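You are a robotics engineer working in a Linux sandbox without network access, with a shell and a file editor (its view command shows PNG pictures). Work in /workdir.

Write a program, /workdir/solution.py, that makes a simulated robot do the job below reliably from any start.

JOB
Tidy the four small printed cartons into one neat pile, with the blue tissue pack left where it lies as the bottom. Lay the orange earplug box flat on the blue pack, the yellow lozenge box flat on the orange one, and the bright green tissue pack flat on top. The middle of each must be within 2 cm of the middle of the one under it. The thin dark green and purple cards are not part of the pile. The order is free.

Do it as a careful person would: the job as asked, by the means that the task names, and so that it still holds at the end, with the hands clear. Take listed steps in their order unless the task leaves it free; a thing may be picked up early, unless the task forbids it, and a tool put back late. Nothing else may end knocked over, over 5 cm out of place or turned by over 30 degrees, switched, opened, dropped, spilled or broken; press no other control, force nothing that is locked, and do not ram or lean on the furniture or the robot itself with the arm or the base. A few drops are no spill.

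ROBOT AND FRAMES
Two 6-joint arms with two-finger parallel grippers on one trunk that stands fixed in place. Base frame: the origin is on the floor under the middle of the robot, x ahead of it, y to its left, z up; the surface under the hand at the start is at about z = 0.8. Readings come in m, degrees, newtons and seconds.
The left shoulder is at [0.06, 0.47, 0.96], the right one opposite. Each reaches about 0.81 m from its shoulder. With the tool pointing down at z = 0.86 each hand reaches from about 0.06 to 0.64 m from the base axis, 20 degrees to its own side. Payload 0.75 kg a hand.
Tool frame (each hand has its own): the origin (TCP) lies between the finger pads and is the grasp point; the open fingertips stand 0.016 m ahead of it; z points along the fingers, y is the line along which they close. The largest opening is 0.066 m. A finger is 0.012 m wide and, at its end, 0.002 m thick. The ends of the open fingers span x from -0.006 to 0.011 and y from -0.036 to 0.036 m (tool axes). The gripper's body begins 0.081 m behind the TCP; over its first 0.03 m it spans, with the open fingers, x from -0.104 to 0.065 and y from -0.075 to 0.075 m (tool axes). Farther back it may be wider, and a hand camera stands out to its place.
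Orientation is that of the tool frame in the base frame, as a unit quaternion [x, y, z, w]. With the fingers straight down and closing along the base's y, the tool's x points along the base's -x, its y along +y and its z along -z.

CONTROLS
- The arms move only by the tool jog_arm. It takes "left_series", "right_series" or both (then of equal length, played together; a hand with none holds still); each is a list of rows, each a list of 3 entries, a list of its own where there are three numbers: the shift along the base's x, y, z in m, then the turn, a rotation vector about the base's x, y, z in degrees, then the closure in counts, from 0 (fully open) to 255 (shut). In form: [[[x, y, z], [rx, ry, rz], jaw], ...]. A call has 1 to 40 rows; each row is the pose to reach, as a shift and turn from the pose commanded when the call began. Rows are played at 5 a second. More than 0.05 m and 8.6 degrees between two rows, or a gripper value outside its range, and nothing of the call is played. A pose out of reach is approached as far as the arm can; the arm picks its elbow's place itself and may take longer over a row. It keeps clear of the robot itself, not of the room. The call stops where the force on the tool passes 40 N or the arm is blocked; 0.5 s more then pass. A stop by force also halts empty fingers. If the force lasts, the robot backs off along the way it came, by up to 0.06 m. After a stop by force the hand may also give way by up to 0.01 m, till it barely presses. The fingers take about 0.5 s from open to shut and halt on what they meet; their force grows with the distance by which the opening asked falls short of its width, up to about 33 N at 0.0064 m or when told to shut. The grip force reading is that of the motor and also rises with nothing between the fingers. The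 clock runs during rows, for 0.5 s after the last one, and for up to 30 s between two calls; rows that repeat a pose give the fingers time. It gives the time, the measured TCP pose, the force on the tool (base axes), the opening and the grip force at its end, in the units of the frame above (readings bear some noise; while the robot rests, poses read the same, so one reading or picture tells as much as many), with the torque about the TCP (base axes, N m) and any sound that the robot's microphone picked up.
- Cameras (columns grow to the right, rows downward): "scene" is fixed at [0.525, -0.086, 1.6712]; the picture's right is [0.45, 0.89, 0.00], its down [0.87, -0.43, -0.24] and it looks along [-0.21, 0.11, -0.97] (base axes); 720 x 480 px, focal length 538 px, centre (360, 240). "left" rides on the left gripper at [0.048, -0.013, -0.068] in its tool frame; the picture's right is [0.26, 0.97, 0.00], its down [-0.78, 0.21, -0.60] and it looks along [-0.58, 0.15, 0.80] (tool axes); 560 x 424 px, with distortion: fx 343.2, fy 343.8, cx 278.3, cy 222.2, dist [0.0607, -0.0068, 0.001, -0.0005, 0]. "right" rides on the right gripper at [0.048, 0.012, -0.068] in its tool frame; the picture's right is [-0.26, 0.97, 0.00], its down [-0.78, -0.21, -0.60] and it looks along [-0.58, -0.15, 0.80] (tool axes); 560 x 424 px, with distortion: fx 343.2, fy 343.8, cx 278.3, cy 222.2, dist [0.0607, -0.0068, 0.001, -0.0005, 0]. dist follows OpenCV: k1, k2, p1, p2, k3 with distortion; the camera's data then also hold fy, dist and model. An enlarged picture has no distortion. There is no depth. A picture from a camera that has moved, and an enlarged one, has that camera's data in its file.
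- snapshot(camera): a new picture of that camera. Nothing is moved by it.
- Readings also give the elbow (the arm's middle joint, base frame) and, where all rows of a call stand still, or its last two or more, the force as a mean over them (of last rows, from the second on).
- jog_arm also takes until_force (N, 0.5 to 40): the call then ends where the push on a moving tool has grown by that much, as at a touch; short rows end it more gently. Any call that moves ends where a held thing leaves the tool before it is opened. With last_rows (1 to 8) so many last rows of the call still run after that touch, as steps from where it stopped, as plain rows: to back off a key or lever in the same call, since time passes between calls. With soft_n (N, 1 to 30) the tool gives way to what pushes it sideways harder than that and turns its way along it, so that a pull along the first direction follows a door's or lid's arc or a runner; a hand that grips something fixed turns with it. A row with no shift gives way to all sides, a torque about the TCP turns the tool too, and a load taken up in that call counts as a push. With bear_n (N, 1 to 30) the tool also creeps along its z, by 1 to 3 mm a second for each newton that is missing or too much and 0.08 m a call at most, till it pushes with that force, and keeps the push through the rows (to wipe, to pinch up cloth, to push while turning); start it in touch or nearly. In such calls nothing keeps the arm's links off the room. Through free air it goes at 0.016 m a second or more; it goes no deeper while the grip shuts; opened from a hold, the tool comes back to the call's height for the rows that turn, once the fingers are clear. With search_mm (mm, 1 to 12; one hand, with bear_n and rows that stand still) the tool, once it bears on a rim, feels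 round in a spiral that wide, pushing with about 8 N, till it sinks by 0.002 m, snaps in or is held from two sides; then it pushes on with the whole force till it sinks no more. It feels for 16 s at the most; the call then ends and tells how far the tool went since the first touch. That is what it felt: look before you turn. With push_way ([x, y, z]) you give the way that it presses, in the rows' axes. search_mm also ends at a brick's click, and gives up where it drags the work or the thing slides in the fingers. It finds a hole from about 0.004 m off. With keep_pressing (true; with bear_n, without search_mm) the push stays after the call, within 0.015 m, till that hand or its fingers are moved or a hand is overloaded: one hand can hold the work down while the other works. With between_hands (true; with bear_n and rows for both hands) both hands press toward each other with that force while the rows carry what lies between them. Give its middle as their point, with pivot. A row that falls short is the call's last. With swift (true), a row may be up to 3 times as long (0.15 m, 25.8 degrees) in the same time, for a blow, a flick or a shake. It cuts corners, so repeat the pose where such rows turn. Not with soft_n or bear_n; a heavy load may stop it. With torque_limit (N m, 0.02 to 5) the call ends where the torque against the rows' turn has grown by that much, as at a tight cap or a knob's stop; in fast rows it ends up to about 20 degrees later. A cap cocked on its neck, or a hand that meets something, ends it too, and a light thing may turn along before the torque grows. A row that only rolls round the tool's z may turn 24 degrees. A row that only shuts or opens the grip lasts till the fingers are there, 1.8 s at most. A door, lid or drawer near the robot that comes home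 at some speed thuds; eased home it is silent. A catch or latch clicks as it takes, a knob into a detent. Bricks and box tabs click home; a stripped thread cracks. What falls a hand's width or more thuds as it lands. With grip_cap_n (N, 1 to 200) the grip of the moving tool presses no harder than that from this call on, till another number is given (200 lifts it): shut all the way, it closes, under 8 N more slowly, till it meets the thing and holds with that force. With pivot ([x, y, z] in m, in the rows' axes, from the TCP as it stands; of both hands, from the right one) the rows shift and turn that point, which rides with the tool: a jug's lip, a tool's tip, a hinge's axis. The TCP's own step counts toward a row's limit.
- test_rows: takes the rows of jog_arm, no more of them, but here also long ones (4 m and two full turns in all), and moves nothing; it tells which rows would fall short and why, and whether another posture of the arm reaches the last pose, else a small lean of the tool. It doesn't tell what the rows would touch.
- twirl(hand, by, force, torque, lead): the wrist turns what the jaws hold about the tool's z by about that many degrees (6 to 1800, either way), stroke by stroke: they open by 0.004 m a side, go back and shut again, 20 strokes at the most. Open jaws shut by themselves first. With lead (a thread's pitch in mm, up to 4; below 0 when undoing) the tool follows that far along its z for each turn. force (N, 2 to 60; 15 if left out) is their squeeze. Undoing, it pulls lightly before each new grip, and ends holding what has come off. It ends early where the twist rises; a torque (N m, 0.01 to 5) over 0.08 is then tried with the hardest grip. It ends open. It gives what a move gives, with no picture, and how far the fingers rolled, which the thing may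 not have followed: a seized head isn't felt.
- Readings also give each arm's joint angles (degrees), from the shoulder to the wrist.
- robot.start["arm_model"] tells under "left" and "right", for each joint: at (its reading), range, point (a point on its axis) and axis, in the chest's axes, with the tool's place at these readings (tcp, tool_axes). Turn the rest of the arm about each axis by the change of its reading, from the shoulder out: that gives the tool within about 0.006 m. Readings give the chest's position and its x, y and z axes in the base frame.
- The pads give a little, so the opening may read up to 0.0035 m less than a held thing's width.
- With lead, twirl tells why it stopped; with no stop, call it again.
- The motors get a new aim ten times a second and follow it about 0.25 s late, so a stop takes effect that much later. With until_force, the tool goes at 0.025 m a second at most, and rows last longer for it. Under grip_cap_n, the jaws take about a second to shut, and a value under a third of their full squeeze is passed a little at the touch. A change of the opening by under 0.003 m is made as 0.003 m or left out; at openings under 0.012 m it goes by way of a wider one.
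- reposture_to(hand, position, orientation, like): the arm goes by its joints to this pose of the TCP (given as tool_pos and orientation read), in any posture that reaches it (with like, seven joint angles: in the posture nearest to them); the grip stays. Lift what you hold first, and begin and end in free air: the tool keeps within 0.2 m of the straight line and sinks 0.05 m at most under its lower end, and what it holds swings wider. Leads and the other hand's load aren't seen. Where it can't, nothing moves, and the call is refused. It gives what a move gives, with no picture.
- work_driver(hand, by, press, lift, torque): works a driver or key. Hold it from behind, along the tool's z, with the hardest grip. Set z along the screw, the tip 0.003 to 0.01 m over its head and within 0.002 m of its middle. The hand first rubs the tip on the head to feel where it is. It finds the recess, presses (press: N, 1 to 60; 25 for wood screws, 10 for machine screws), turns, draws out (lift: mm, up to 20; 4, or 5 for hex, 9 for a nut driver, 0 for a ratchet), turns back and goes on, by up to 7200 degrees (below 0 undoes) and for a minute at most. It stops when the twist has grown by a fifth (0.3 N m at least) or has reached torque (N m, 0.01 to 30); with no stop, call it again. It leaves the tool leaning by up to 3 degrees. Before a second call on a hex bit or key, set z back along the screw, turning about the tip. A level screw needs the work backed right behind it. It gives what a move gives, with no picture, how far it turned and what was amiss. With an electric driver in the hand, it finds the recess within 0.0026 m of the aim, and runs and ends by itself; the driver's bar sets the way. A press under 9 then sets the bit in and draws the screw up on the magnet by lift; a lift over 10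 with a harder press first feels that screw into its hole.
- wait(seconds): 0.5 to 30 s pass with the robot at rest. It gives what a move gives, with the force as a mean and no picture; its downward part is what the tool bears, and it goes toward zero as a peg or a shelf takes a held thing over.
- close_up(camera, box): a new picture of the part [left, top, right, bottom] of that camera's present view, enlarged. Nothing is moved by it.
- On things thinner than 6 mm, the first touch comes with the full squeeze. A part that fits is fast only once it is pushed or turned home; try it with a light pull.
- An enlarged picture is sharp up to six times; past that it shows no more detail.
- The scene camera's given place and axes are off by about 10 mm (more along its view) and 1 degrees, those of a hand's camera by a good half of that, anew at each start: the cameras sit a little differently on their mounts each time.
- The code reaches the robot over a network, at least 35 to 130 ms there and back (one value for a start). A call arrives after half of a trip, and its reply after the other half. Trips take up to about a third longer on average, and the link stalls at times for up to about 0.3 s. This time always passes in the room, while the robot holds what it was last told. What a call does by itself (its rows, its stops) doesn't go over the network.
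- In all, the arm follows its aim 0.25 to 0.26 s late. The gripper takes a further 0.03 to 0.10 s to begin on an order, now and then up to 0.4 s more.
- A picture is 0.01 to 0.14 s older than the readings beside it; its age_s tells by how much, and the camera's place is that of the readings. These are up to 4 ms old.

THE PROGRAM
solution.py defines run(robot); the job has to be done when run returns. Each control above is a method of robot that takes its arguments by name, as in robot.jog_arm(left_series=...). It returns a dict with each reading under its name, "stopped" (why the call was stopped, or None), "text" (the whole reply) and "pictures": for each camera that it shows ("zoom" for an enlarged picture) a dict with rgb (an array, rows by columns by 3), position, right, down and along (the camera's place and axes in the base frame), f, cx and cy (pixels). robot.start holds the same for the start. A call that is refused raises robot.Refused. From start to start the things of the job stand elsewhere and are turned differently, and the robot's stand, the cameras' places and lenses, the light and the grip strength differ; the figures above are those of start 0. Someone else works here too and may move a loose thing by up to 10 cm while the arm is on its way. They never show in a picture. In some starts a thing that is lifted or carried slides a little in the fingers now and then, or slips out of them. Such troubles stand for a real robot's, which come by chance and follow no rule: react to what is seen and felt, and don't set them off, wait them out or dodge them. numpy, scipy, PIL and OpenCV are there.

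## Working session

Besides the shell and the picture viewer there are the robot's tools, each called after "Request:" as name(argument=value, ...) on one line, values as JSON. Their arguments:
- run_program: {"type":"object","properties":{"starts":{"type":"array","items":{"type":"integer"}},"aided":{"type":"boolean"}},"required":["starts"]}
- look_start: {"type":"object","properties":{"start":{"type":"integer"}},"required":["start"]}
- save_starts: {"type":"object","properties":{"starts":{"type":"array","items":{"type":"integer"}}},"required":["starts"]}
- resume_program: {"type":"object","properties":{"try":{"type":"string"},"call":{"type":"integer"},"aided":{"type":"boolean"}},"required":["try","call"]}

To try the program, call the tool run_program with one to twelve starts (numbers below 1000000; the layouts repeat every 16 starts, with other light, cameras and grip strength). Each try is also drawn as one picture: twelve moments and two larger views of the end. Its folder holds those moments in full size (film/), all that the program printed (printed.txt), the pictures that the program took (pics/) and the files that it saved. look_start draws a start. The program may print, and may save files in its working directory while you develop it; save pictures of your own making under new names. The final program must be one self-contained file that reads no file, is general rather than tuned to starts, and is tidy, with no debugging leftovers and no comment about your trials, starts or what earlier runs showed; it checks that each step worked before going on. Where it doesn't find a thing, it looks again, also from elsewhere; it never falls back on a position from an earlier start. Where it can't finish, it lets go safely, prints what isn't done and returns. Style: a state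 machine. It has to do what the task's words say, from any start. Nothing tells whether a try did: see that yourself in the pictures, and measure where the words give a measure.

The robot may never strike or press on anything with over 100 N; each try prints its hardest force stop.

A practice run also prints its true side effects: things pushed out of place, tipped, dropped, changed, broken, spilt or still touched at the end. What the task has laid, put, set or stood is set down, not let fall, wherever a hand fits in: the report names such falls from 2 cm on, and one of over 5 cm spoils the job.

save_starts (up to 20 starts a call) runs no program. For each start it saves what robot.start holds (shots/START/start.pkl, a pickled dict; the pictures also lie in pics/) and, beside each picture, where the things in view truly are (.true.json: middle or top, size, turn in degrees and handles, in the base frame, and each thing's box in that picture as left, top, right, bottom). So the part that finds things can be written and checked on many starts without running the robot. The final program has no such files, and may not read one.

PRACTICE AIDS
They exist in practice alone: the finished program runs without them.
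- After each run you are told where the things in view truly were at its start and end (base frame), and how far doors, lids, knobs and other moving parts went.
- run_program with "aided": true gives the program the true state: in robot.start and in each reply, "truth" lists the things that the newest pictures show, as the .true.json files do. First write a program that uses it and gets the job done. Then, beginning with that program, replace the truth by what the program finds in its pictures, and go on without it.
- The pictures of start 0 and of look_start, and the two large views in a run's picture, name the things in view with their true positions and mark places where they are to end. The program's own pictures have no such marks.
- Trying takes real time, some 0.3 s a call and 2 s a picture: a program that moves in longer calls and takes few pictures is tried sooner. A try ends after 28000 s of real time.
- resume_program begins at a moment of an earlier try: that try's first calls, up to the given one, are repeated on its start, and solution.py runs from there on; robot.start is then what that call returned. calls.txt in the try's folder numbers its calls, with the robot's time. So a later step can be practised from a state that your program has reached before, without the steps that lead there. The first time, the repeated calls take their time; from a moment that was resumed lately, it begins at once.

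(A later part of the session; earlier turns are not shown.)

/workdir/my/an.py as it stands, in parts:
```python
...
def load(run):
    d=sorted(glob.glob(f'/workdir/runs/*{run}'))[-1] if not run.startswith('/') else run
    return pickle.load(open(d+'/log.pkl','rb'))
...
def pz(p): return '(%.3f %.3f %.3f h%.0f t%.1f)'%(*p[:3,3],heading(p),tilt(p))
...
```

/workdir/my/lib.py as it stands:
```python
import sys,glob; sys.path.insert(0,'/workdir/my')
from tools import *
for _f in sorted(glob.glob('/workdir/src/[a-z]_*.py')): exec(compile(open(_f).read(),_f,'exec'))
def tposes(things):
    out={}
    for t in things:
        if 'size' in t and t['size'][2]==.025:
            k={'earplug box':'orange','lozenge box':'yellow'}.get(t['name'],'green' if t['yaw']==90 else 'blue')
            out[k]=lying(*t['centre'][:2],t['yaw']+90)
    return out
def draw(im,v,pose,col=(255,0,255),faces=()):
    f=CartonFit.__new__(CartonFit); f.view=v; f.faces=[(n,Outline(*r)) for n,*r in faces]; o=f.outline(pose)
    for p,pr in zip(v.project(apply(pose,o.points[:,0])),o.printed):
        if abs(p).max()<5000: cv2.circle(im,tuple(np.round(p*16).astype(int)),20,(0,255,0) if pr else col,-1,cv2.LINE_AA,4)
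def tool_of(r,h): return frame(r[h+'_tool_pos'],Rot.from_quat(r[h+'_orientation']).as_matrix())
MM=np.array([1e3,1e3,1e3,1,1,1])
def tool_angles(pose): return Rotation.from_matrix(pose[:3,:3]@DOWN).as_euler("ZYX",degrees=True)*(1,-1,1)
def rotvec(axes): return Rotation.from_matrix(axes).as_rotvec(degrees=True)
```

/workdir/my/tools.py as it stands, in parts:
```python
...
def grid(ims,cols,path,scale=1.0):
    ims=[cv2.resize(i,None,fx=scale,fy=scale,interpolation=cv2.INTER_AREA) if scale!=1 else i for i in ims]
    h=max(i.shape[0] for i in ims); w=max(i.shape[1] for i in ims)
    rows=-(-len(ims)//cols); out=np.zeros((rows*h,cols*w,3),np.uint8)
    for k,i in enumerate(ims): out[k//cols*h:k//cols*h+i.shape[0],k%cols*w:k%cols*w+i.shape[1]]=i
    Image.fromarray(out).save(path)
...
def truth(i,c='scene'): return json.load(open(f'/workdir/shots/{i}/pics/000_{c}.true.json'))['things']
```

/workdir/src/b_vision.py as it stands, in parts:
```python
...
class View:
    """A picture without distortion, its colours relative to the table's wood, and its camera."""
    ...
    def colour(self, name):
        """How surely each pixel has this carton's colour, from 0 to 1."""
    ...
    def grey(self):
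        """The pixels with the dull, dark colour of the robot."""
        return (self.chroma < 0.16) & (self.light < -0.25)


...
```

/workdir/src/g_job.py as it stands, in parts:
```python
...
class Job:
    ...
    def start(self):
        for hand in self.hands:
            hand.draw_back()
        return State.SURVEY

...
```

```bash
cd /workdir/my && python an.py 014_start28 0 200 near,survey,state | cut -c1-220 | head -70
```

```text
 11 survey  b(0.554 0.036 0.809 h66 t0.0) y(0.567 0.162 0.813 h-179 t0.0) g(0.417 -0.109 0.808 h180 t0.0)
 14 align   near d [5.6 -9.4 4.4 -2.1 -0.3 1.7] sup 0.81 seen 1.00 prn 0.52 fill 0.63 cov 1.00
 14 align   corr [0. 0. 0. 0.] None
 21 survey  b(0.554 0.036 0.809 h66 t0.0) y(0.567 0.162 0.813 h1 t0.0) g(0.417 -0.109 0.808 h180 t0.0)
 24 align   near d [3.3 -7.6 0.2 1.2 -0.3 -4.3] sup 0.90 seen 1.00 prn 0.50 fill 0.56 cov 1.00
 24 align   corr [-0.005  0.006  0.     0.   ] None
 31 survey  b(0.554 0.036 0.809 h66 t0.0) y(0.567 0.162 0.813 h-179 t0.0) g(0.417 -0.109 0.808 h180 t0.0)
 36 plan    corr [-0.005  0.006 -0.003  0.009] ('orange', 'blue', 'right', 'p40', 'c1.3')
 40 sight_  near d [8.4 4.0 1.2 1.9 2.9 -4.6] sup 0.94 seen 0.68 prn 0.55 fill 0.10 cov 1.00
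 42 sight_  near d [-0.4 0.6 0.6 -0.1 0.2 -0.1] sup 0.96 seen 0.62 prn 0.50 fill 0.02 cov 1.00
 45 approa  near d [14.1 17.9 -1.8 2.8 -0.4 0.5] sup 0.79 seen 0.70 prn 0.19 fill 0.64 cov 1.00
 47 approa  near d [-0.9 -4.0 1.3 -0.0 0.4 0.5] sup 0.12 seen 0.79 prn 0.03 fill -0.84 cov 0.32
 47 approa  near d [-7.6 -10.5 -8.1 0.3 4.5 -0.9] sup 0.27 seen 0.73 prn -0.00 fill -0.88 cov 0.40
 58 survey  b(0.554 0.037 0.809 h66 t0.0) y(0.567 0.162 0.813 h1 t0.0) g(0.417 -0.108 0.809 h1 t0.0)
 70 plan    corr [-0.005  0.006 -0.003  0.009] ('orange', 'blue', 'right', 'p45', 'c1.7')
 74 sight_  near d [9.1 4.3 1.6 2.0 2.9 -4.7] sup 0.96 seen 0.71 prn 0.50 fill 0.38 cov 1.00
 76 sight_  near d [-0.5 0.3 0.2 -0.0 0.3 -0.0] sup 0.96 seen 0.62 prn 0.49 fill -0.01 cov 1.00
 79 approa  near d [10.2 15.8 -1.3 3.0 -0.6 -0.3] sup 0.77 seen 0.71 prn 0.22 fill 0.67 cov 1.00
 82 approa  near d [-0.7 0.2 -0.0 0.1 0.1 0.1] sup 0.74 seen 0.77 prn 0.23 fill 0.54 cov 1.00
 84 approa  near d [-0.3 -0.2 0.5 -0.1 0.2 0.1] sup 0.63 seen 0.84 prn 0.30 fill 0.28 cov 1.00
 84 approa  near d [-0.3 -0.2 0.5 -0.1 0.2 0.1] sup 0.63 seen 0.84 prn 0.30 fill 0.28 cov 1.00
 84 approa  near d [-2.1 2.6 0.5 -0.1 0.2 0.1] sup 0.63 seen 0.84 prn 0.30 fill 0.28 cov 1.00
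 87 grasp   near d [-1.7 -0.2 0.3 0.2 -0.1 -0.0] sup 0.54 seen 0.61 prn 0.47 fill 0.33 cov 0.94
 89 grasp   near d [-1.6 -0.2 0.3 0.1 -0.1 0.2] sup 0.47 seen 0.61 prn 0.47 fill 0.15 cov 1.00
 89 grasp   near d [-1.8 -0.3 0.2 0.3 -0.4 0.2] sup 0.50 seen 0.62 prn 0.47 fill 0.15 cov 1.00
 89 grasp   near d [-10.2 0.4 -8.2 0.3 -0.3 0.2] sup 0.50 seen 0.62 prn 0.47 fill 0.15 cov 1.00
 89 grasp   near d [12.2 0.9 5.8 -0.1 -2.9 0.4] sup 0.24 seen 0.55 prn 0.11 fill 0.04 cov 0.57
 92 carry   near d [-0.9 0.3 -0.3 0.5 0.2 0.4] sup 0.12 seen 0.66 prn 0.09 fill 0.32 cov 1.00
 92 carry   near d [2.0 -0.1 2.7 0.1 -4.1 0.4] sup 0.51 seen 0.59 prn 0.41 fill 0.29 cov 1.00
 92 carry   near d [-6.4 0.6 -5.7 0.1 -4.0 0.4] sup 0.52 seen 0.59 prn 0.41 fill 0.29 cov 1.00
 92 carry   near d [-13.4 1.6 -12.5 0.1 -1.1 -0.0] sup 0.43 seen 0.59 prn 0.37 fill 0.29 cov 1.00
 95 set_do  near d [-0.0 -0.1 -0.0 0.1 -0.0 0.0] sup 0.55 seen 0.59 prn 0.42 fill 0.27 cov 1.00
 95 set_do  near d [-0.0 -0.1 -0.0 0.1 -0.0 0.0] sup 0.55 seen 0.59 prn 0.42 fill 0.27 cov 1.00
 95 set_do  near d [-7.9 0.7 -9.0 0.1 0.0 0.0] sup 0.55 seen 0.59 prn 0.42 fill 0.27 cov 1.00
 95 set_do  near d [13.4 0.6 4.9 -0.0 1.6 -0.0] sup 0.49 seen 0.55 prn 0.04 fill 0.46 cov 0.61
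115 survey  o(0.558 0.031 0.813 h65 t0.0) y(0.567 0.162 0.813 h1 t0.0) g(0.417 -0.109 0.808 h180 t0.0)
149 survey  o(0.558 0.031 0.813 h65 t0.0) y(0.567 0.162 0.813 h-179 t0.0) g(0.417 -0.109 0.808 h180 t0.0)
```

View /workdir/my/a.png

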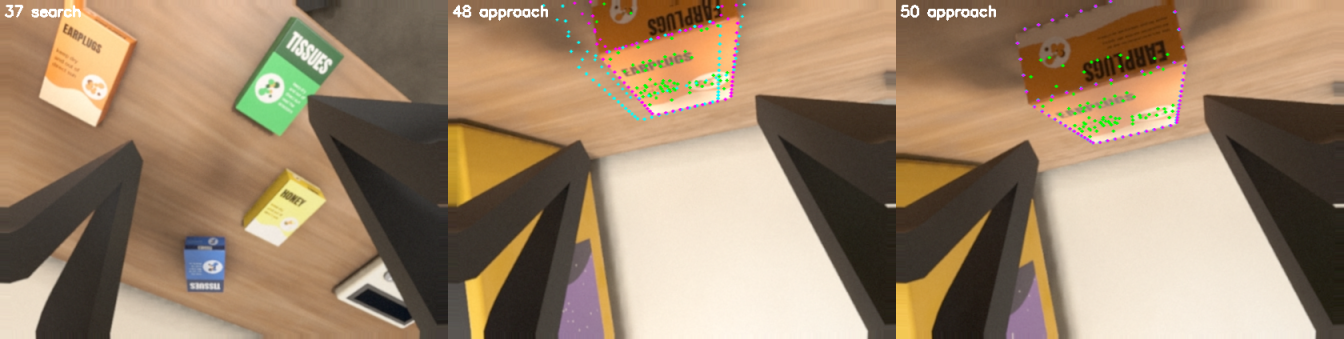

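View /workdir/runs/014_start28/film.png

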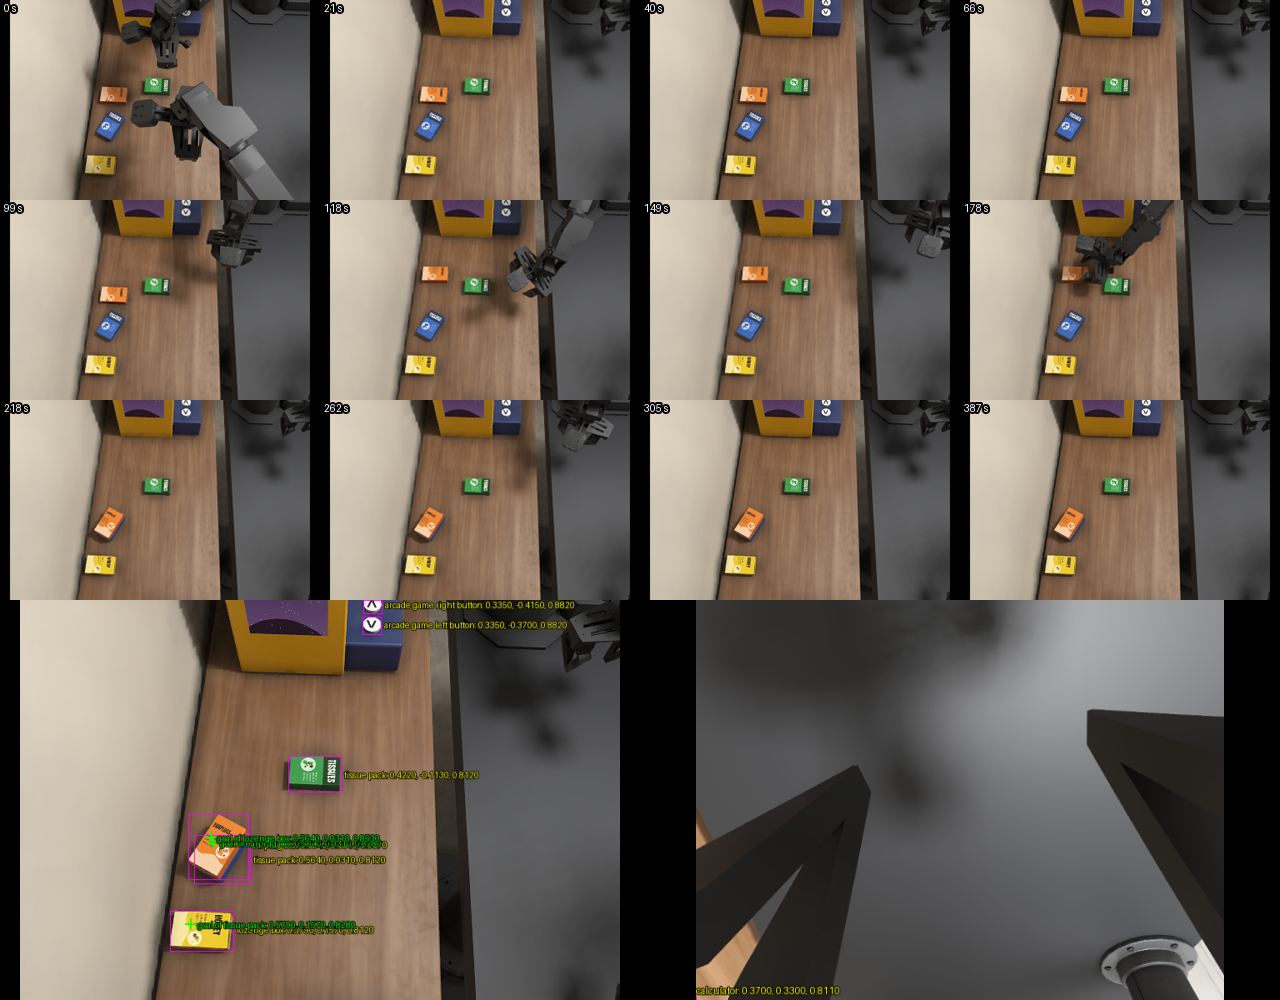

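```bash
cd /workdir/my && cat lib.py | head -60; cat > t1.py <<'EOF'
from an import *
for run,n in (('014_start28',0),('014_start49',0)):
    L=load(run)
    calls=[e for e in L if e['kind']=='call' and e['state']=='survey' and e['pics']][:6]
    for e in calls: print(e['n'],e['name'],e['args'])
    for e in L:
        if e['kind']=='rest' and e['n']<=12: print(e['n'],e['name'],pz(e['pose']),'sup %.2f seen %.2f rid %.2f fill %.2f cov %.2f'%(e['support'],e['seen'],e['ridges'],e['fill'],e['cover']))
EOF
python t1.py
```

```text
import sys,glob; sys.path.insert(0,'/workdir/my')
from tools import *
for _f in sorted(glob.glob('/workdir/src/[a-z]_*.py')): exec(compile(open(_f).read(),_f,'exec'))
def tposes(things):
    out={}
    for t in things:
        if 'size' in t and t['size'][2]==.025:
            k={'earplug box':'orange','lozenge box':'yellow'}.get(t['name'],'green' if t['yaw']==90 else 'blue')
            out[k]=lying(*t['centre'][:2],t['yaw']+90)
    return out
def draw(im,v,pose,col=(255,0,255),faces=()):
    f=CartonFit.__new__(CartonFit); f.view=v; f.faces=[(n,Outline(*r)) for n,*r in faces]; o=f.outline(pose)
    for p,pr in zip(v.project(apply(pose,o.points[:,0])),o.printed):
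        if abs(p).max()<5000: cv2.circle(im,tuple(np.round(p*16).astype(int)),20,(0,255,0) if pr else col,-1,cv2.LINE_AA,4)
def tool_of(r,h): return frame(r[h+'_tool_pos'],Rot.from_quat(r[h+'_orientation']).as_matrix())
MM=np.array([1e3,1e3,1e3,1,1,1])
def tool_angles(pose): return Rotation.from_matrix(pose[:3,:3]@DOWN).as_euler("ZYX",degrees=True)*(1,-1,1)
def rotvec(axes): return Rotation.from_matrix(axes).as_rotvec(degrees=True)
7 snapshot {'camera': 'scene'}
8 close_up {'camera': 'scene', 'box': [158, 244, 326, 356]}
9 close_up {'camera': 'scene', 'box': [169, 175, 331, 283]}
10 close_up {'camera': 'scene', 'box': [132, 338, 304, 453]}
11 close_up {'camera': 'scene', 'box': [272, 153, 434, 261]}
17 snapshot {'camera': 'scene'}
8 blue (0.553 0.037 0.813 h65 t0.0) sup 0.59 seen 1.00 rid 0.46 fill 0.61 cov 1.00
8 blue (0.553 0.037 0.813 h65 t0.0) sup 0.59 seen 1.00 rid 0.46 fill 0.61 cov 1.00
8 blue (0.541 0.043 0.826 h65 t90.0) sup 0.51 seen 1.00 rid 0.25 fill 0.62 cov 0.79
8 blue (0.552 0.056 0.843 h-139 t90.0) sup 0.37 seen 1.00 rid 0.21 fill 0.77 cov 0.81
8 blue (0.553 0.037 0.813 h65 t0.0) sup 0.59 seen 1.00 rid 0.46 fill 0.61 cov 1.00
8 blue (0.553 0.038 0.813 h65 t0.2) sup 0.59 seen 1.00 rid 0.47 fill 0.61 cov 1.00
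8 blue (0.552 0.036 0.813 h65 t0.2) sup 0.46 seen 1.00 rid 0.74 fill 0.61 cov 1.00
8 blue (0.552 0.036 0.813 h65 t0.0) sup 0.46 seen 1.00 rid 0.74 fill 0.61 cov 1.00
8 blue (0.553 0.038 0.813 h65 t0.1) sup 0.59 seen 1.00 rid 0.47 fill 0.61 cov 1.00
8 blue (0.551 0.037 0.813 h60 t0.1) sup 0.34 seen 1.00 rid 0.36 fill 0.58 cov 1.00
8 blue (0.551 0.033 0.813 h65 t0.0) sup 0.52 seen 1.00 rid 0.37 fill 0.61 cov 1.00
8 blue (0.551 0.033 0.813 h65 t0.1) sup 0.52 seen 1.00 rid 0.37 fill 0.61 cov 1.00
8 blue (0.560 0.049 0.813 h101 t0.2) sup 0.18 seen 1.00 rid 0.19 fill 0.21 cov 0.83
8 blue (0.553 0.037 0.813 h65 t0.0) sup 0.59 seen 1.00 rid 0.46 fill 0.61 cov 1.00
8 blue (0.550 0.037 0.813 h60 t0.2) sup 0.34 seen 1.00 rid 0.35 fill 0.58 cov 1.00
8 blue (0.548 0.039 0.813 h31 t0.2) sup 0.19 seen 1.00 rid 0.16 fill 0.37 cov 0.90
9 orange (0.558 -0.065 0.813 h-179 t0.0) sup 0.46 seen 1.00 rid 0.50 fill 0.51 cov 1.00
9 orange (0.555 -0.065 0.813 h-179 t0.0) sup 0.47 seen 1.00 rid 0.53 fill 0.52 cov 1.00
9 orange (0.558 -0.064 0.826 h2 t90.0) sup 0.40 seen 1.00 rid 0.20 fill 0.41 cov 0.96
9 orange (0.536 -0.050 0.843 h-108 t90.0) sup 0.38 seen 1.00 rid 0.22 fill 0.72 cov 0.93
9 orange (0.558 -0.065 0.813 h-179 t0.0) sup 0.46 seen 1.00 rid 0.49 fill 0.52 cov 1.00
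9 orange (0.558 -0.065 0.813 h1 t0.2) sup 0.46 seen 1.00 rid 0.53 fill 0.51 cov 1.00
9 orange (0.558 -0.065 0.813 h1 t0.1) sup 0.46 seen 1.00 rid 0.49 fill 0.51 cov 1.00
9 orange (0.558 -0.065 0.813 h1 t0.0) sup 0.46 seen 1.00 rid 0.50 fill 0.51 cov 1.00
9 orange (0.555 -0.065 0.813 h1 t0.1) sup 0.47 seen 1.00 rid 0.53 fill 0.52 cov 1.00
9 orange (0.558 -0.065 0.813 h-179 t0.1) sup 0.46 seen 1.00 rid 0.52 fill 0.51 cov 1.00
9 orange (0.558 -0.065 0.813 h-179 t0.0) sup 0.46 seen 1.00 rid 0.49 fill 0.51 cov 1.00
9 orange (0.553 -0.065 0.813 h163 t0.1) sup 0.18 seen 1.00 rid 0.26 fill 0.36 cov 0.94
9 orange (0.539 -0.067 0.813 h141 t0.2) sup 0.14 seen 1.00 rid 0.17 fill 0.19 cov 0.91
9 orange (0.558 -0.065 0.813 h1 t0.0) sup 0.46 seen 1.00 rid 0.50 fill 0.52 cov 1.00
9 orange (0.555 -0.065 0.813 h1 t0.1) sup 0.46 seen 1.00 rid 0.53 fill 0.51 cov 1.00
9 orange (0.533 -0.035 0.843 h133 t90.0) sup 0.19 seen 1.00 rid 0.16 fill 0.29 cov 0.74
10 yellow (0.567 0.162 0.813 h1 t0.0) sup 0.57 seen 1.00 rid 0.64 fill 0.65 cov 1.00
10 yellow (0.567 0.162 0.813 h2 t0.0) sup 0.57 seen 1.00 rid 0.62 fill 0.65 cov 1.00
10 yellow (0.565 0.154 0.826 h2 t90.0) sup 0.44 seen 1.00 rid 0.21 fill 0.67 cov 0.75
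10 yellow (0.537 0.163 0.843 h-98 t90.0) sup 0.36 seen 1.00 rid 0.32 fill 0.53 cov 0.79
10 yellow (0.567 0.162 0.813 h2 t0.0) sup 0.57 seen 1.00 rid 0.62 fill 0.65 cov 1.00
10 yellow (0.567 0.162 0.813 h2 t0.1) sup 0.57 seen 1.00 rid 0.61 fill 0.66 cov 1.00
10 yellow (0.567 0.162 0.813 h2 t0.2) sup 0.56 seen 1.00 rid 0.60 fill 0.65 cov 1.00
10 yellow (0.567 0.162 0.812 h2 t0.0) sup 0.57 seen 1.00 rid 0.62 fill 0.65 cov 1.00
10 yellow (0.567 0.162 0.813 h2 t0.1) sup 0.57 seen 1.00 rid 0.61 fill 0.65 cov 1.00
10 yellow (0.567 0.162 0.813 h2 t0.1) sup 0.57 seen 1.00 rid 0.61 fill 0.65 cov 1.00
10 yellow (0.567 0.162 0.813 h-179 t0.0) sup 0.57 seen 1.00 rid 0.64 fill 0.66 cov 1.00
10 yellow (0.567 0.162 0.813 h2 t0.1) sup 0.57 seen 1.00 rid 0.61 fill 0.65 cov 1.00
10 yellow (0.567 0.162 0.813 h1 t0.1) sup 0.56 seen 1.00 rid 0.53 fill 0.66 cov 1.00
10 yellow (0.567 0.162 0.813 h1 t0.0) sup 0.57 seen 1.00 rid 0.63 fill 0.65 cov 1.00
10 yellow (0.572 0.162 0.813 h-179 t0.2) sup 0.51 seen 1.00 rid 0.37 fill 0.56 cov 0.99
10 yellow (0.545 0.161 0.813 h1 t0.1) sup 0.37 seen 1.00 rid 0.28 fill 0.31 cov 0.81
11 green (0.418 -0.108 0.813 h1 t0.0) sup 0.48 seen 1.00 rid 0.42 fill 0.71 cov 1.00
11 green (0.417 -0.107 0.813 h180 t0.0) sup 0.48 seen 1.00 rid 0.47 fill 0.71 cov 1.00
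11 green (0.418 -0.105 0.826 h2 t90.0) sup 0.66 seen 1.00 rid 0.24 fill 0.75 cov 0.90
11 green (0.428 -0.089 0.843 h5 t90.0) sup 0.44 seen 1.00 rid 0.33 fill 0.69 cov 0.89
11 green (0.418 -0.108 0.813 h-179 t0.0) sup 0.48 seen 1.00 rid 0.43 fill 0.71 cov 1.00
11 green (0.417 -0.106 0.813 h1 t0.1) sup 0.51 seen 1.00 rid 0.50 fill 0.71 cov 1.00
11 green (0.418 -0.108 0.813 h1 t0.1) sup 0.48 seen 1.00 rid 0.43 fill 0.71 cov 1.00
11 green (0.418 -0.108 0.813 h1 t0.0) sup 0.48 seen 1.00 rid 0.43 fill 0.71 cov 1.00
11 green (0.418 -0.108 0.813 h1 t0.2) sup 0.49 seen 1.00 rid 0.39 fill 0.71 cov 1.00
11 green (0.418 -0.108 0.813 h-179 t0.1) sup 0.49 seen 1.00 rid 0.43 fill 0.71 cov 1.00
11 green (0.417 -0.107 0.813 h179 t0.0) sup 0.49 seen 1.00 rid 0.44 fill 0.71 cov 1.00
11 green (0.430 -0.113 0.813 h91 t0.1) sup 0.16 seen 1.00 rid 0.45 fill 0.20 cov 0.89
11 green (0.401 -0.114 0.813 h91 t0.1) sup 0.23 seen 1.00 rid 0.67 fill 0.14 cov 0.81
11 green (0.417 -0.107 0.813 h-0 t0.0) sup 0.48 seen 1.00 rid 0.45 fill 0.71 cov 1.00
11 green (0.429 -0.089 0.813 h91 t0.2) sup 0.35 seen 1.00 rid 0.22 fill 0.17 cov 0.89
11 green (0.429 -0.089 0.813 h91 t0.2) sup 0.35 seen 1.00 rid 0.22 fill 0.17 cov 0.89
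7 snapshot {'camera': 'scene'}
8 close_up {'camera': 'scene', 'box': [407, 327, 570, 436]}
9 close_up {'camera': 'scene', 'box': [199, 343, 365, 454]}
10 close_up {'camera': 'scene', 'box': [450, 92, 592, 186]}
11 close_up {'camera': 'scene', 'box': [352, 242, 513, 349]}
12 close_up {'camera': 'scene', 'box': [246, 223, 406, 329]}
8 blue (0.574 0.064 0.813 h32 t0.0) sup 0.73 seen 1.00 rid 0.61 fill 0.66 cov 1.00
9 orange (0.412 -0.155 0.813 h0 t0.0) sup 0.60 seen 0.77 rid 0.75 fill -0.97 cov 1.00
9 orange (0.412 -0.155 0.813 h0 t0.0) sup 0.60 seen 0.77 rid 0.75 fill -0.97 cov 1.00
9 orange (0.412 -0.149 0.826 h10 t90.0) sup 0.27 seen 1.00 rid 0.14 fill -0.99 cov 0.89
9 orange (0.415 -0.155 0.843 h-178 t90.0) sup 0.44 seen 0.66 rid 0.33 fill -0.99 cov 1.00
9 orange (0.412 -0.155 0.813 h0 t0.0) sup 0.60 seen 0.77 rid 0.75 fill -0.97 cov 1.00
9 orange (0.412 -0.155 0.813 h0 t0.1) sup 0.60 seen 0.77 rid 0.75 fill -0.97 cov 1.00
9 orange (0.412 -0.155 0.813 h0 t0.1) sup 0.60 seen 0.77 rid 0.75 fill -0.97 cov 1.00
9 orange (0.412 -0.155 0.813 h0 t0.0) sup 0.60 seen 0.77 rid 0.75 fill -0.97 cov 1.00
9 orange (0.412 -0.155 0.813 h-180 t0.1) sup 0.60 seen 0.77 rid 0.75 fill -0.97 cov 1.00
9 orange (0.412 -0.155 0.813 h0 t0.1) sup 0.60 seen 0.77 rid 0.75 fill -0.97 cov 1.00
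9 orange (0.412 -0.155 0.813 h-180 t0.0) sup 0.60 seen 0.77 rid 0.75 fill -0.97 cov 1.00
9 orange (0.412 -0.155 0.813 h-180 t0.0) sup 0.60 seen 0.77 rid 0.75 fill -0.97 cov 1.00
9 orange (0.427 -0.155 0.813 h0 t0.1) sup 0.37 seen 0.82 rid 0.26 fill -0.97 cov 1.00
9 orange (0.412 -0.155 0.813 h-180 t0.0) sup 0.60 seen 0.77 rid 0.75 fill -0.97 cov 1.00
9 orange (0.412 -0.155 0.813 h0 t0.0) sup 0.60 seen 0.77 rid 0.75 fill -0.97 cov 1.00
9 orange (0.427 -0.155 0.813 h-180 t0.1) sup 0.37 seen 0.82 rid 0.26 fill -0.97 cov 1.00
10 orange (0.351 0.357 0.813 h90 t0.0) sup 0.47 seen 0.96 rid 0.09 fill 0.03 cov 1.00
10 orange (0.356 0.357 0.813 h90 t0.0) sup 0.35 seen 1.00 rid 0.16 fill 0.02 cov 1.00
10 orange (0.345 0.333 0.826 h90 t90.0) sup 0.35 seen 1.00 rid 0.20 fill 0.07 cov 1.00
10 orange (0.353 0.326 0.843 h-163 t90.0) sup 0.31 seen 0.98 rid 0.12 fill 0.08 cov 1.00
10 orange (0.351 0.357 0.813 h90 t0.0) sup 0.47 seen 0.96 rid 0.09 fill 0.03 cov 1.00
10 orange (0.351 0.357 0.813 h90 t0.0) sup 0.47 seen 0.96 rid 0.09 fill 0.03 cov 1.00
10 orange (0.342 0.357 0.813 h91 t0.2) sup 0.21 seen 0.98 rid 0.17 fill -0.10 cov 1.00
10 orange (0.351 0.357 0.813 h90 t0.0) sup 0.47 seen 0.96 rid 0.09 fill 0.03 cov 1.00
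10 orange (0.351 0.357 0.813 h90 t0.2) sup 0.47 seen 0.96 rid 0.08 fill 0.03 cov 1.00
10 orange (0.351 0.357 0.813 h90 t0.2) sup 0.47 seen 0.96 rid 0.09 fill 0.03 cov 1.00
10 orange (0.351 0.357 0.813 h90 t0.0) sup 0.47 seen 0.96 rid 0.09 fill 0.03 cov 1.00
10 orange (0.352 0.357 0.813 h89 t0.2) sup 0.43 seen 0.98 rid 0.12 fill 0.03 cov 1.00
10 orange (0.344 0.359 0.813 h-1 t0.2) sup 0.13 seen 1.00 rid 0.12 fill -0.28 cov 0.65
10 orange (0.354 0.351 0.813 h97 t0.0) sup 0.18 seen 1.00 rid 0.14 fill 0.02 cov 1.00
10 orange (0.362 0.374 0.813 h71 t0.1) sup 0.16 seen 1.00 rid 0.15 fill -0.18 cov 0.65
10 orange (0.353 0.329 0.813 h114 t0.1) sup 0.14 seen 0.96 rid 0.14 fill -0.11 cov 0.73
11 yellow (0.441 0.089 0.813 h-180 t0.0) sup 0.77 seen 1.00 rid 0.69 fill 0.55 cov 1.00
12 green (0.320 -0.003 0.813 h-180 t0.0) sup 0.74 seen 0.75 rid 0.38 fill 0.65 cov 1.00
```

Request:
save_starts(starts=[100,101,102,103,104,105,106,107,108,109,110,111,112,113,114,115,116,117,118,119])

```text
shots/100: start.pkl, pics/000_scene.true.json, pics/000_right.true.json, pics/000_left.true.json
shots/101: start.pkl, pics/000_scene.true.json, pics/000_right.true.json, pics/000_left.true.json
shots/102: start.pkl, pics/000_scene.true.json, pics/000_right.true.json, pics/000_left.true.json
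shots/103: start.pkl, pics/000_scene.true.json, pics/000_right.true.json, pics/000_left.true.json
shots/104: start.pkl, pics/000_scene.true.json, pics/000_right.true.json, pics/000_left.true.json
shots/105: start.pkl, pics/000_scene.true.json, pics/000_right.true.json, pics/000_left.true.json
shots/106: start.pkl, pics/000_scene.true.json, pics/000_right.true.json, pics/000_left.true.json
shots/107: start.pkl, pics/000_scene.true.json, pics/000_right.true.json, pics/000_left.true.json
shots/108: start.pkl, pics/000_scene.true.json, pics/000_right.true.json, pics/000_left.true.json
shots/109: start.pkl, pics/000_scene.true.json, pics/000_right.true.json, pics/000_left.true.json
shots/110: start.pkl, pics/000_scene.true.json, pics/000_right.true.json, pics/000_left.true.json
shots/111: start.pkl, pics/000_scene.true.json, pics/000_right.true.json, pics/000_left.true.json
shots/112: start.pkl, pics/000_scene.true.json, pics/000_right.true.json, pics/000_left.true.json
shots/113: start.pkl, pics/000_scene.true.json, pics/000_right.true.json, pics/000_left.true.json
shots/114: start.pkl, pics/000_scene.true.json, pics/000_right.true.json, pics/000_left.true.json
shots/115: start.pkl, pics/000_scene.true.json, pics/000_right.true.json, pics/000_left.true.json
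shots/116: start.pkl, pics/000_scene.true.json, pics/000_right.true.json, pics/000_left.true.json
shots/117: start.pkl, pics/000_scene.true.json, pics/000_right.true.json, pics/000_left.true.json
shots/118: start.pkl, pics/000_scene.true.json, pics/000_right.true.json, pics/000_left.true.json
shots/119: start.pkl, pics/000_scene.true.json, pics/000_right.true.json, pics/000_left.true.json
```

```bash
cd /workdir/my && cat tools.py | head -40; python an.py 014_start28 pic 7 8 9 10 11 && cp a.png b.png
```

```text
import pickle, numpy as np, cv2, glob, json
from PIL import Image
from scipy.spatial.transform import Rotation as Rot
np.set_printoptions(precision=4,suppress=True,linewidth=160)
def grid(ims,cols,path,scale=1.0):
    ims=[cv2.resize(i,None,fx=scale,fy=scale,interpolation=cv2.INTER_AREA) if scale!=1 else i for i in ims]
    h=max(i.shape[0] for i in ims); w=max(i.shape[1] for i in ims)
    rows=-(-len(ims)//cols); out=np.zeros((rows*h,cols*w,3),np.uint8)
    for k,i in enumerate(ims): out[k//cols*h:k//cols*h+i.shape[0],k%cols*w:k%cols*w+i.shape[1]]=i
    Image.fromarray(out).save(path)
def gam(a,g=0.5): return (255*(a/255.)**g).astype(np.uint8)
def proj(p,X):
    X=np.atleast_2d(X)-p['position']; z=X@p['along']; x=X@p['right']/z; y=X@p['down']/z
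    if 'dist' in p:
        k1,k2,p1,p2,k3=p['dist']; r=x*x+y*y; g=1+k1*r+k2*r*r
        x,y=x*g+2*p1*x*y+p2*(r+2*x*x), y*g+p1*(r+2*y*y)+2*p2*x*y
    return np.c_[p['f']*x+p['cx'],p.get('fy',p['f'])*y+p['cy']]
def ray(p,uv):
    K=np.array([[p['f'],0,p['cx']],[0,p.get('fy',p['f']),p['cy']],[0,0,1.]])
    xy=cv2.undistortPoints(np.array(uv,float).reshape(-1,1,2),K,np.array(p.get('dist',np.zeros(5)),float)).reshape(-1,2)
    return xy[:,:1]*p['right']+xy[:,1:]*p['down']+p['along']
def onplane(p,uv,ax,v):
    d=ray(p,uv); return p['position']+d*((v-p['position'][ax])/d[:,ax])[:,None]
def start(i): return pickle.load(open(f'/workdir/shots/{i}/start.pkl','rb'))
def truth(i,c='scene'): return json.load(open(f'/workdir/shots/{i}/pics/000_{c}.true.json'))['things']
```

View /workdir/my/b.png

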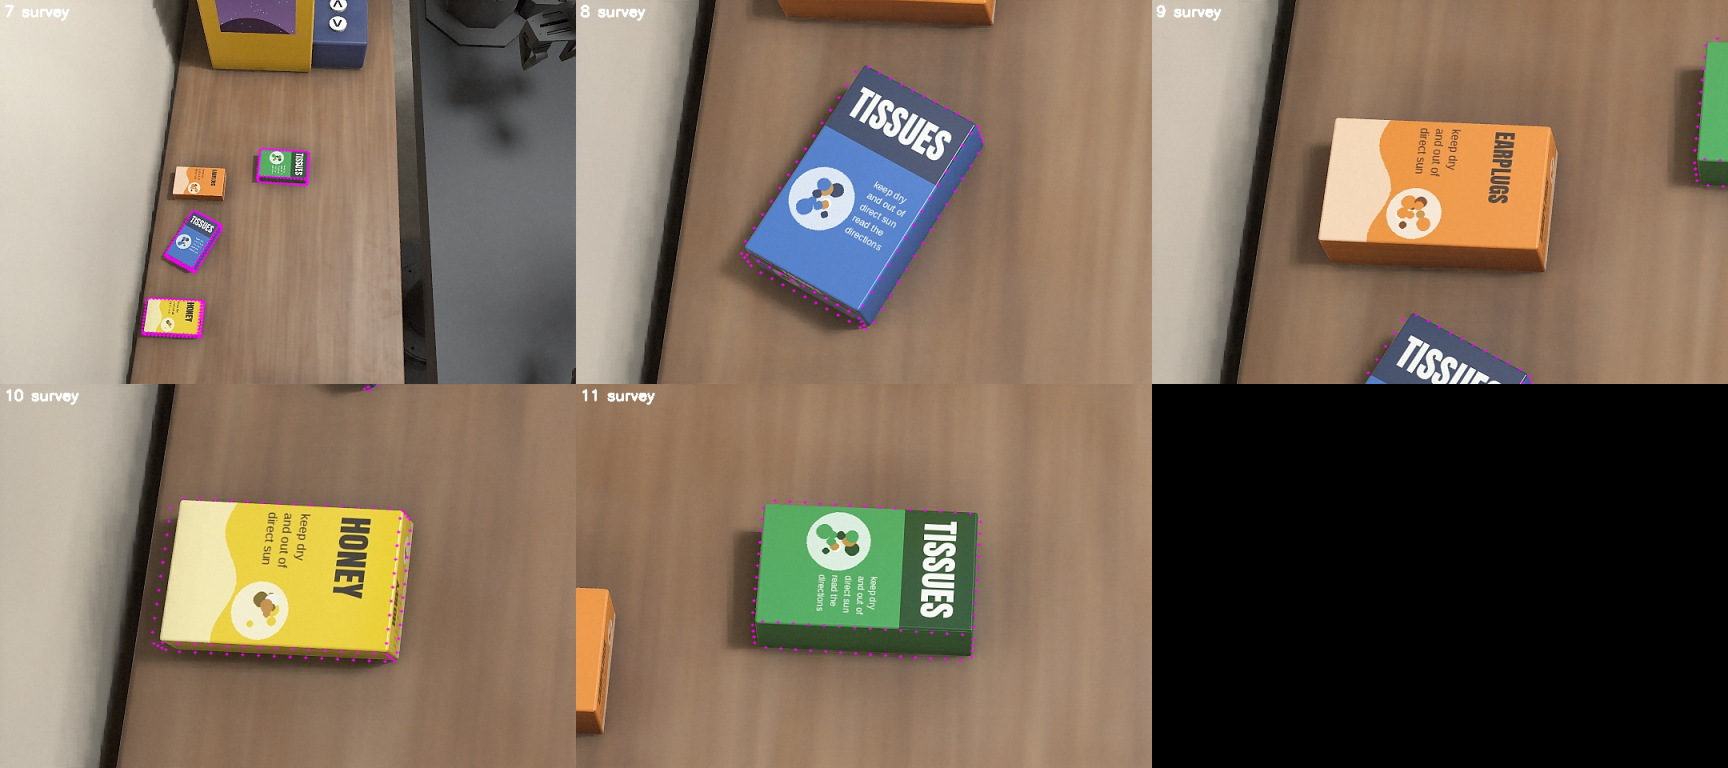

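Request:
save_starts(starts=[120,121,122,123,124,125,126,127,128,129,130,131,132,133,134,135,136,137,138,139])

```text
shots/120: start.pkl, pics/000_scene.true.json, pics/000_right.true.json, pics/000_left.true.json
shots/121: start.pkl, pics/000_scene.true.json, pics/000_right.true.json, pics/000_left.true.json
shots/122: start.pkl, pics/000_scene.true.json, pics/000_right.true.json, pics/000_left.true.json
shots/123: start.pkl, pics/000_scene.true.json, pics/000_right.true.json, pics/000_left.true.json
shots/124: start.pkl, pics/000_scene.true.json, pics/000_right.true.json, pics/000_left.true.json
shots/125: start.pkl, pics/000_scene.true.json, pics/000_right.true.json, pics/000_left.true.json
shots/126: start.pkl, pics/000_scene.true.json, pics/000_right.true.json, pics/000_left.true.json
shots/127: start.pkl, pics/000_scene.true.json, pics/000_right.true.json, pics/000_left.true.json
shots/128: start.pkl, pics/000_scene.true.json, pics/000_right.true.json, pics/000_left.true.json
shots/129: start.pkl, pics/000_scene.true.json, pics/000_right.true.json, pics/000_left.true.json
shots/130: start.pkl, pics/000_scene.true.json, pics/000_right.true.json, pics/000_left.true.json
shots/131: start.pkl, pics/000_scene.true.json, pics/000_right.true.json, pics/000_left.true.json
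shots/132: start.pkl, pics/000_scene.true.json, pics/000_right.true.json, pics/000_left.true.json
shots/133: start.pkl, pics/000_scene.true.json, pics/000_right.true.json, pics/000_left.true.json
shots/134: start.pkl, pics/000_scene.true.json, pics/000_right.true.json, pics/000_left.true.json
shots/135: start.pkl, pics/000_scene.true.json, pics/000_right.true.json, pics/000_left.true.json
shots/136: start.pkl, pics/000_scene.true.json, pics/000_right.true.json, pics/000_left.true.json
shots/137: start.pkl, pics/000_scene.true.json, pics/000_right.true.json, pics/000_left.true.json
shots/138: start.pkl, pics/000_scene.true.json, pics/000_right.true.json, pics/000_left.true.json
shots/139: start.pkl, pics/000_scene.true.json, pics/000_right.true.json, pics/000_left.true.json
```

Request:
save_starts(starts=[140,141,142,143,144,145,146,147,148,149,150,151,152,153,154,155,156,157,158,159])

```text
shots/140: start.pkl, pics/000_scene.true.json, pics/000_right.true.json, pics/000_left.true.json
shots/141: start.pkl, pics/000_scene.true.json, pics/000_right.true.json, pics/000_left.true.json
shots/142: start.pkl, pics/000_scene.true.json, pics/000_right.true.json, pics/000_left.true.json
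shots/143: start.pkl, pics/000_scene.true.json, pics/000_right.true.json, pics/000_left.true.json
shots/144: start.pkl, pics/000_scene.true.json, pics/000_right.true.json, pics/000_left.true.json
shots/145: start.pkl, pics/000_scene.true.json, pics/000_right.true.json, pics/000_left.true.json
shots/146: start.pkl, pics/000_scene.true.json, pics/000_right.true.json, pics/000_left.true.json
shots/147: start.pkl, pics/000_scene.true.json, pics/000_right.true.json, pics/000_left.true.json
shots/148: start.pkl, pics/000_scene.true.json, pics/000_right.true.json, pics/000_left.true.json
shots/149: start.pkl, pics/000_scene.true.json, pics/000_right.true.json, pics/000_left.true.json
shots/150: start.pkl, pics/000_scene.true.json, pics/000_right.true.json, pics/000_left.true.json
shots/151: start.pkl, pics/000_scene.true.json, pics/000_right.true.json, pics/000_left.true.json
shots/152: start.pkl, pics/000_scene.true.json, pics/000_right.true.json, pics/000_left.true.json
shots/153: start.pkl, pics/000_scene.true.json, pics/000_right.true.json, pics/000_left.true.json
shots/154: start.pkl, pics/000_scene.true.json, pics/000_right.true.json, pics/000_left.true.json
shots/155: start.pkl, pics/000_scene.true.json, pics/000_right.true.json, pics/000_left.true.json
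shots/156: start.pkl, pics/000_scene.true.json, pics/000_right.true.json, pics/000_left.true.json
shots/157: start.pkl, pics/000_scene.true.json, pics/000_right.true.json, pics/000_left.true.json
shots/158: start.pkl, pics/000_scene.true.json, pics/000_right.true.json, pics/000_left.true.json
shots/159: start.pkl, pics/000_scene.true.json, pics/000_right.true.json, pics/000_left.true.json
```

Request:
save_starts(starts=[160,161,162,163,164,165,166,167,168,169,170,171,172,173,174,175,176,177,178,179])

```text
shots/160: start.pkl, pics/000_scene.true.json, pics/000_right.true.json, pics/000_left.true.json
shots/161: start.pkl, pics/000_scene.true.json, pics/000_right.true.json, pics/000_left.true.json
shots/162: start.pkl, pics/000_scene.true.json, pics/000_right.true.json, pics/000_left.true.json
shots/163: start.pkl, pics/000_scene.true.json, pics/000_right.true.json, pics/000_left.true.json
shots/164: start.pkl, pics/000_scene.true.json, pics/000_right.true.json, pics/000_left.true.json
shots/165: start.pkl, pics/000_scene.true.json, pics/000_right.true.json, pics/000_left.true.json
shots/166: start.pkl, pics/000_scene.true.json, pics/000_right.true.json, pics/000_left.true.json
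shots/167: start.pkl, pics/000_scene.true.json, pics/000_right.true.json, pics/000_left.true.json
shots/168: start.pkl, pics/000_scene.true.json, pics/000_right.true.json, pics/000_left.true.json
shots/169: start.pkl, pics/000_scene.true.json, pics/000_right.true.json, pics/000_left.true.json
shots/170: start.pkl, pics/000_scene.true.json, pics/000_right.true.json, pics/000_left.true.json
shots/171: start.pkl, pics/000_scene.true.json, pics/000_right.true.json, pics/000_left.true.json
shots/172: start.pkl, pics/000_scene.true.json, pics/000_right.true.json, pics/000_left.true.json
shots/173: start.pkl, pics/000_scene.true.json, pics/000_right.true.json, pics/000_left.true.json
shots/174: start.pkl, pics/000_scene.true.json, pics/000_right.true.json, pics/000_left.true.json
shots/175: start.pkl, pics/000_scene.true.json, pics/000_right.true.json, pics/000_left.true.json
shots/176: start.pkl, pics/000_scene.true.json, pics/000_right.true.json, pics/000_left.true.json
shots/177: start.pkl, pics/000_scene.true.json, pics/000_right.true.json, pics/000_left.true.json
shots/178: start.pkl, pics/000_scene.true.json, pics/000_right.true.json, pics/000_left.true.json
shots/179: start.pkl, pics/000_scene.true.json, pics/000_right.true.json, pics/000_left.true.json
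```

Request:
save_starts(starts=[180,181,182,183,184,185,186,187,188,189,190,191,192,193,194,195,196,197,198,199])

```text
shots/180: start.pkl, pics/000_scene.true.json, pics/000_right.true.json, pics/000_left.true.json
shots/181: start.pkl, pics/000_scene.true.json, pics/000_right.true.json, pics/000_left.true.json
shots/182: start.pkl, pics/000_scene.true.json, pics/000_right.true.json, pics/000_left.true.json
shots/183: start.pkl, pics/000_scene.true.json, pics/000_right.true.json, pics/000_left.true.json
shots/184: start.pkl, pics/000_scene.true.json, pics/000_right.true.json, pics/000_left.true.json
shots/185: start.pkl, pics/000_scene.true.json, pics/000_right.true.json, pics/000_left.true.json
shots/186: start.pkl, pics/000_scene.true.json, pics/000_right.true.json, pics/000_left.true.json
shots/187: start.pkl, pics/000_scene.true.json, pics/000_right.true.json, pics/000_left.true.json
shots/188: start.pkl, pics/000_scene.true.json, pics/000_right.true.json, pics/000_left.true.json
shots/189: start.pkl, pics/000_scene.true.json, pics/000_right.true.json, pics/000_left.true.json
shots/190: start.pkl, pics/000_scene.true.json, pics/000_right.true.json, pics/000_left.true.json
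shots/191: start.pkl, pics/000_scene.true.json, pics/000_right.true.json, pics/000_left.true.json
shots/192: start.pkl, pics/000_scene.true.json, pics/000_right.true.json, pics/000_left.true.json
shots/193: start.pkl, pics/000_scene.true.json, pics/000_right.true.json, pics/000_left.true.json
shots/194: start.pkl, pics/000_scene.true.json, pics/000_right.true.json, pics/000_left.true.json
shots/195: start.pkl, pics/000_scene.true.json, pics/000_right.true.json, pics/000_left.true.json
shots/196: start.pkl, pics/000_scene.true.json, pics/000_right.true.json, pics/000_left.true.json
shots/197: start.pkl, pics/000_scene.true.json, pics/000_right.true.json, pics/000_left.true.json
shots/198: start.pkl, pics/000_scene.true.json, pics/000_right.true.json, pics/000_left.true.json
shots/199: start.pkl, pics/000_scene.true.json, pics/000_right.true.json, pics/000_left.true.json
```

```bash
cd /workdir/my && python -c "
from lib import *
for t in truth(100)[:5]: print(t)
"; nproc; free -g | head -2; cat data.py
```

```text
{'name': 'earplug box', 'centre': [0.325, -0.035, 0.812], 'size': [0.052, 0.085, 0.025], 'yaw': 90.0, 'tilt': 0, 'foot_top_z': [0.8, 0.825], 'box': [321, 195, 390, 250]}
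{'name': 'tissue pack', 'centre': [0.562, 0.143, 0.812], 'size': [0.052, 0.085, 0.025], 'yaw': 135.0, 'tilt': 0, 'foot_top_z': [0.8, 0.825], 'box': [183, 356, 256, 439]}
{'name': 'lozenge box', 'centre': [0.402, 0.204, 0.812], 'size': [0.052, 0.085, 0.025], 'yaw': 90.0, 'tilt': 0, 'foot_top_z': [0.8, 0.825], 'box': [318, 372, 395, 435]}
{'name': 'tissue pack', 'centre': [0.399, 0.046, 0.812], 'size': [0.052, 0.085, 0.025], 'yaw': 90.0, 'tilt': 0, 'foot_top_z': [0.8, 0.825], 'box': [285, 262, 339, 319]}
{'name': 'arcade game left button', 'centre': [0.335, -0.32, 0.882], 'handles': [[0.335, -0.32, 0.886]], 'moves': 'slides', 'axis': [0.0, 0.0, -1.0], 'now': -0.0, 'shut_open': [0.0, 0.003], 'box': [277, 26, 289, 46]}
2
               total        used        free      shared  buff/cache   available
Mem:               3           0           3           0           0           3
from an import *
def sightings(pattern,states):
    """(run, n, view, best near entry) for hand pictures"""
    for d in sorted(glob.glob(f'/workdir/runs/{pattern}')):
        try: L=load(d)
        except Exception: continue
        calls={e['n']:e for e in L if e['kind']=='call'}; looks={e['n']:e for e in L if e['kind']=='look'}; byn={}
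        for e in L:
            if e['kind']=='near' and e['state'] in states and e['n'] in looks and 'name' in e: byn.setdefault(e['n'],[]).append(e)
        for n,es in byn.items():
            def view(n=n,es=es):
                v=View(pic(calls[n])); lk=looks[n]; v.pose=lk['tool']@lk['mount']
                for side in (-1,1): v.hidden|=v.silhouette(apply(lk['tool'],finger_corners(side,lk['width'])))
                v.pose=es[0]['cam']; return v
            yield d.split('/')[-1],n,view,es,calls[n],looks[n]
def faces_of(e): return [(n,Outline(*r)) for n,*r in e['faces']]
```

```bash
cd /workdir/my && cat > t2.py <<'EOF'
from lib import *
import os
S=sorted(int(x) for x in os.listdir('/workdir/shots'))
rows=[]
for i in S:
    p=start(i)['pictures']['scene']; v=View(p)
    for t in truth(i):
        if t['name']=='earplug box':
            l,tp,r,b=t['box']; cx,cy=(l+r)//2,(tp+b)//2
            own=v.colour('orange')>.5
            pad=lambda a:np.pad(a,[(50,50),(50,50)]+[(0,0)]*(a.ndim-2))[cy:cy+100,cx:cx+100]
            area=pad(own)[15:85,15:85].sum()*(np.linalg.norm(np.array(t['centre'])-v.eye)/v.f)**2
            g=pad(v.grey())[35:65,35:65].mean()
            im=pad(p['rgb']).copy(); cv2.putText(im,f"{i} {area*1e4:.0f}",(2,12),0,.4,(255,255,255),1)
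            rows.append((area,g,i,im))
rows=[r for r in rows if r[1]<.1]
rows.sort(key=lambda r:r[0]); print(len(rows),len(S))
grid([r[3] for r in rows[:72]],12,'a.png',1.2)
EOF
python t2.py
```

```text
153 156
```

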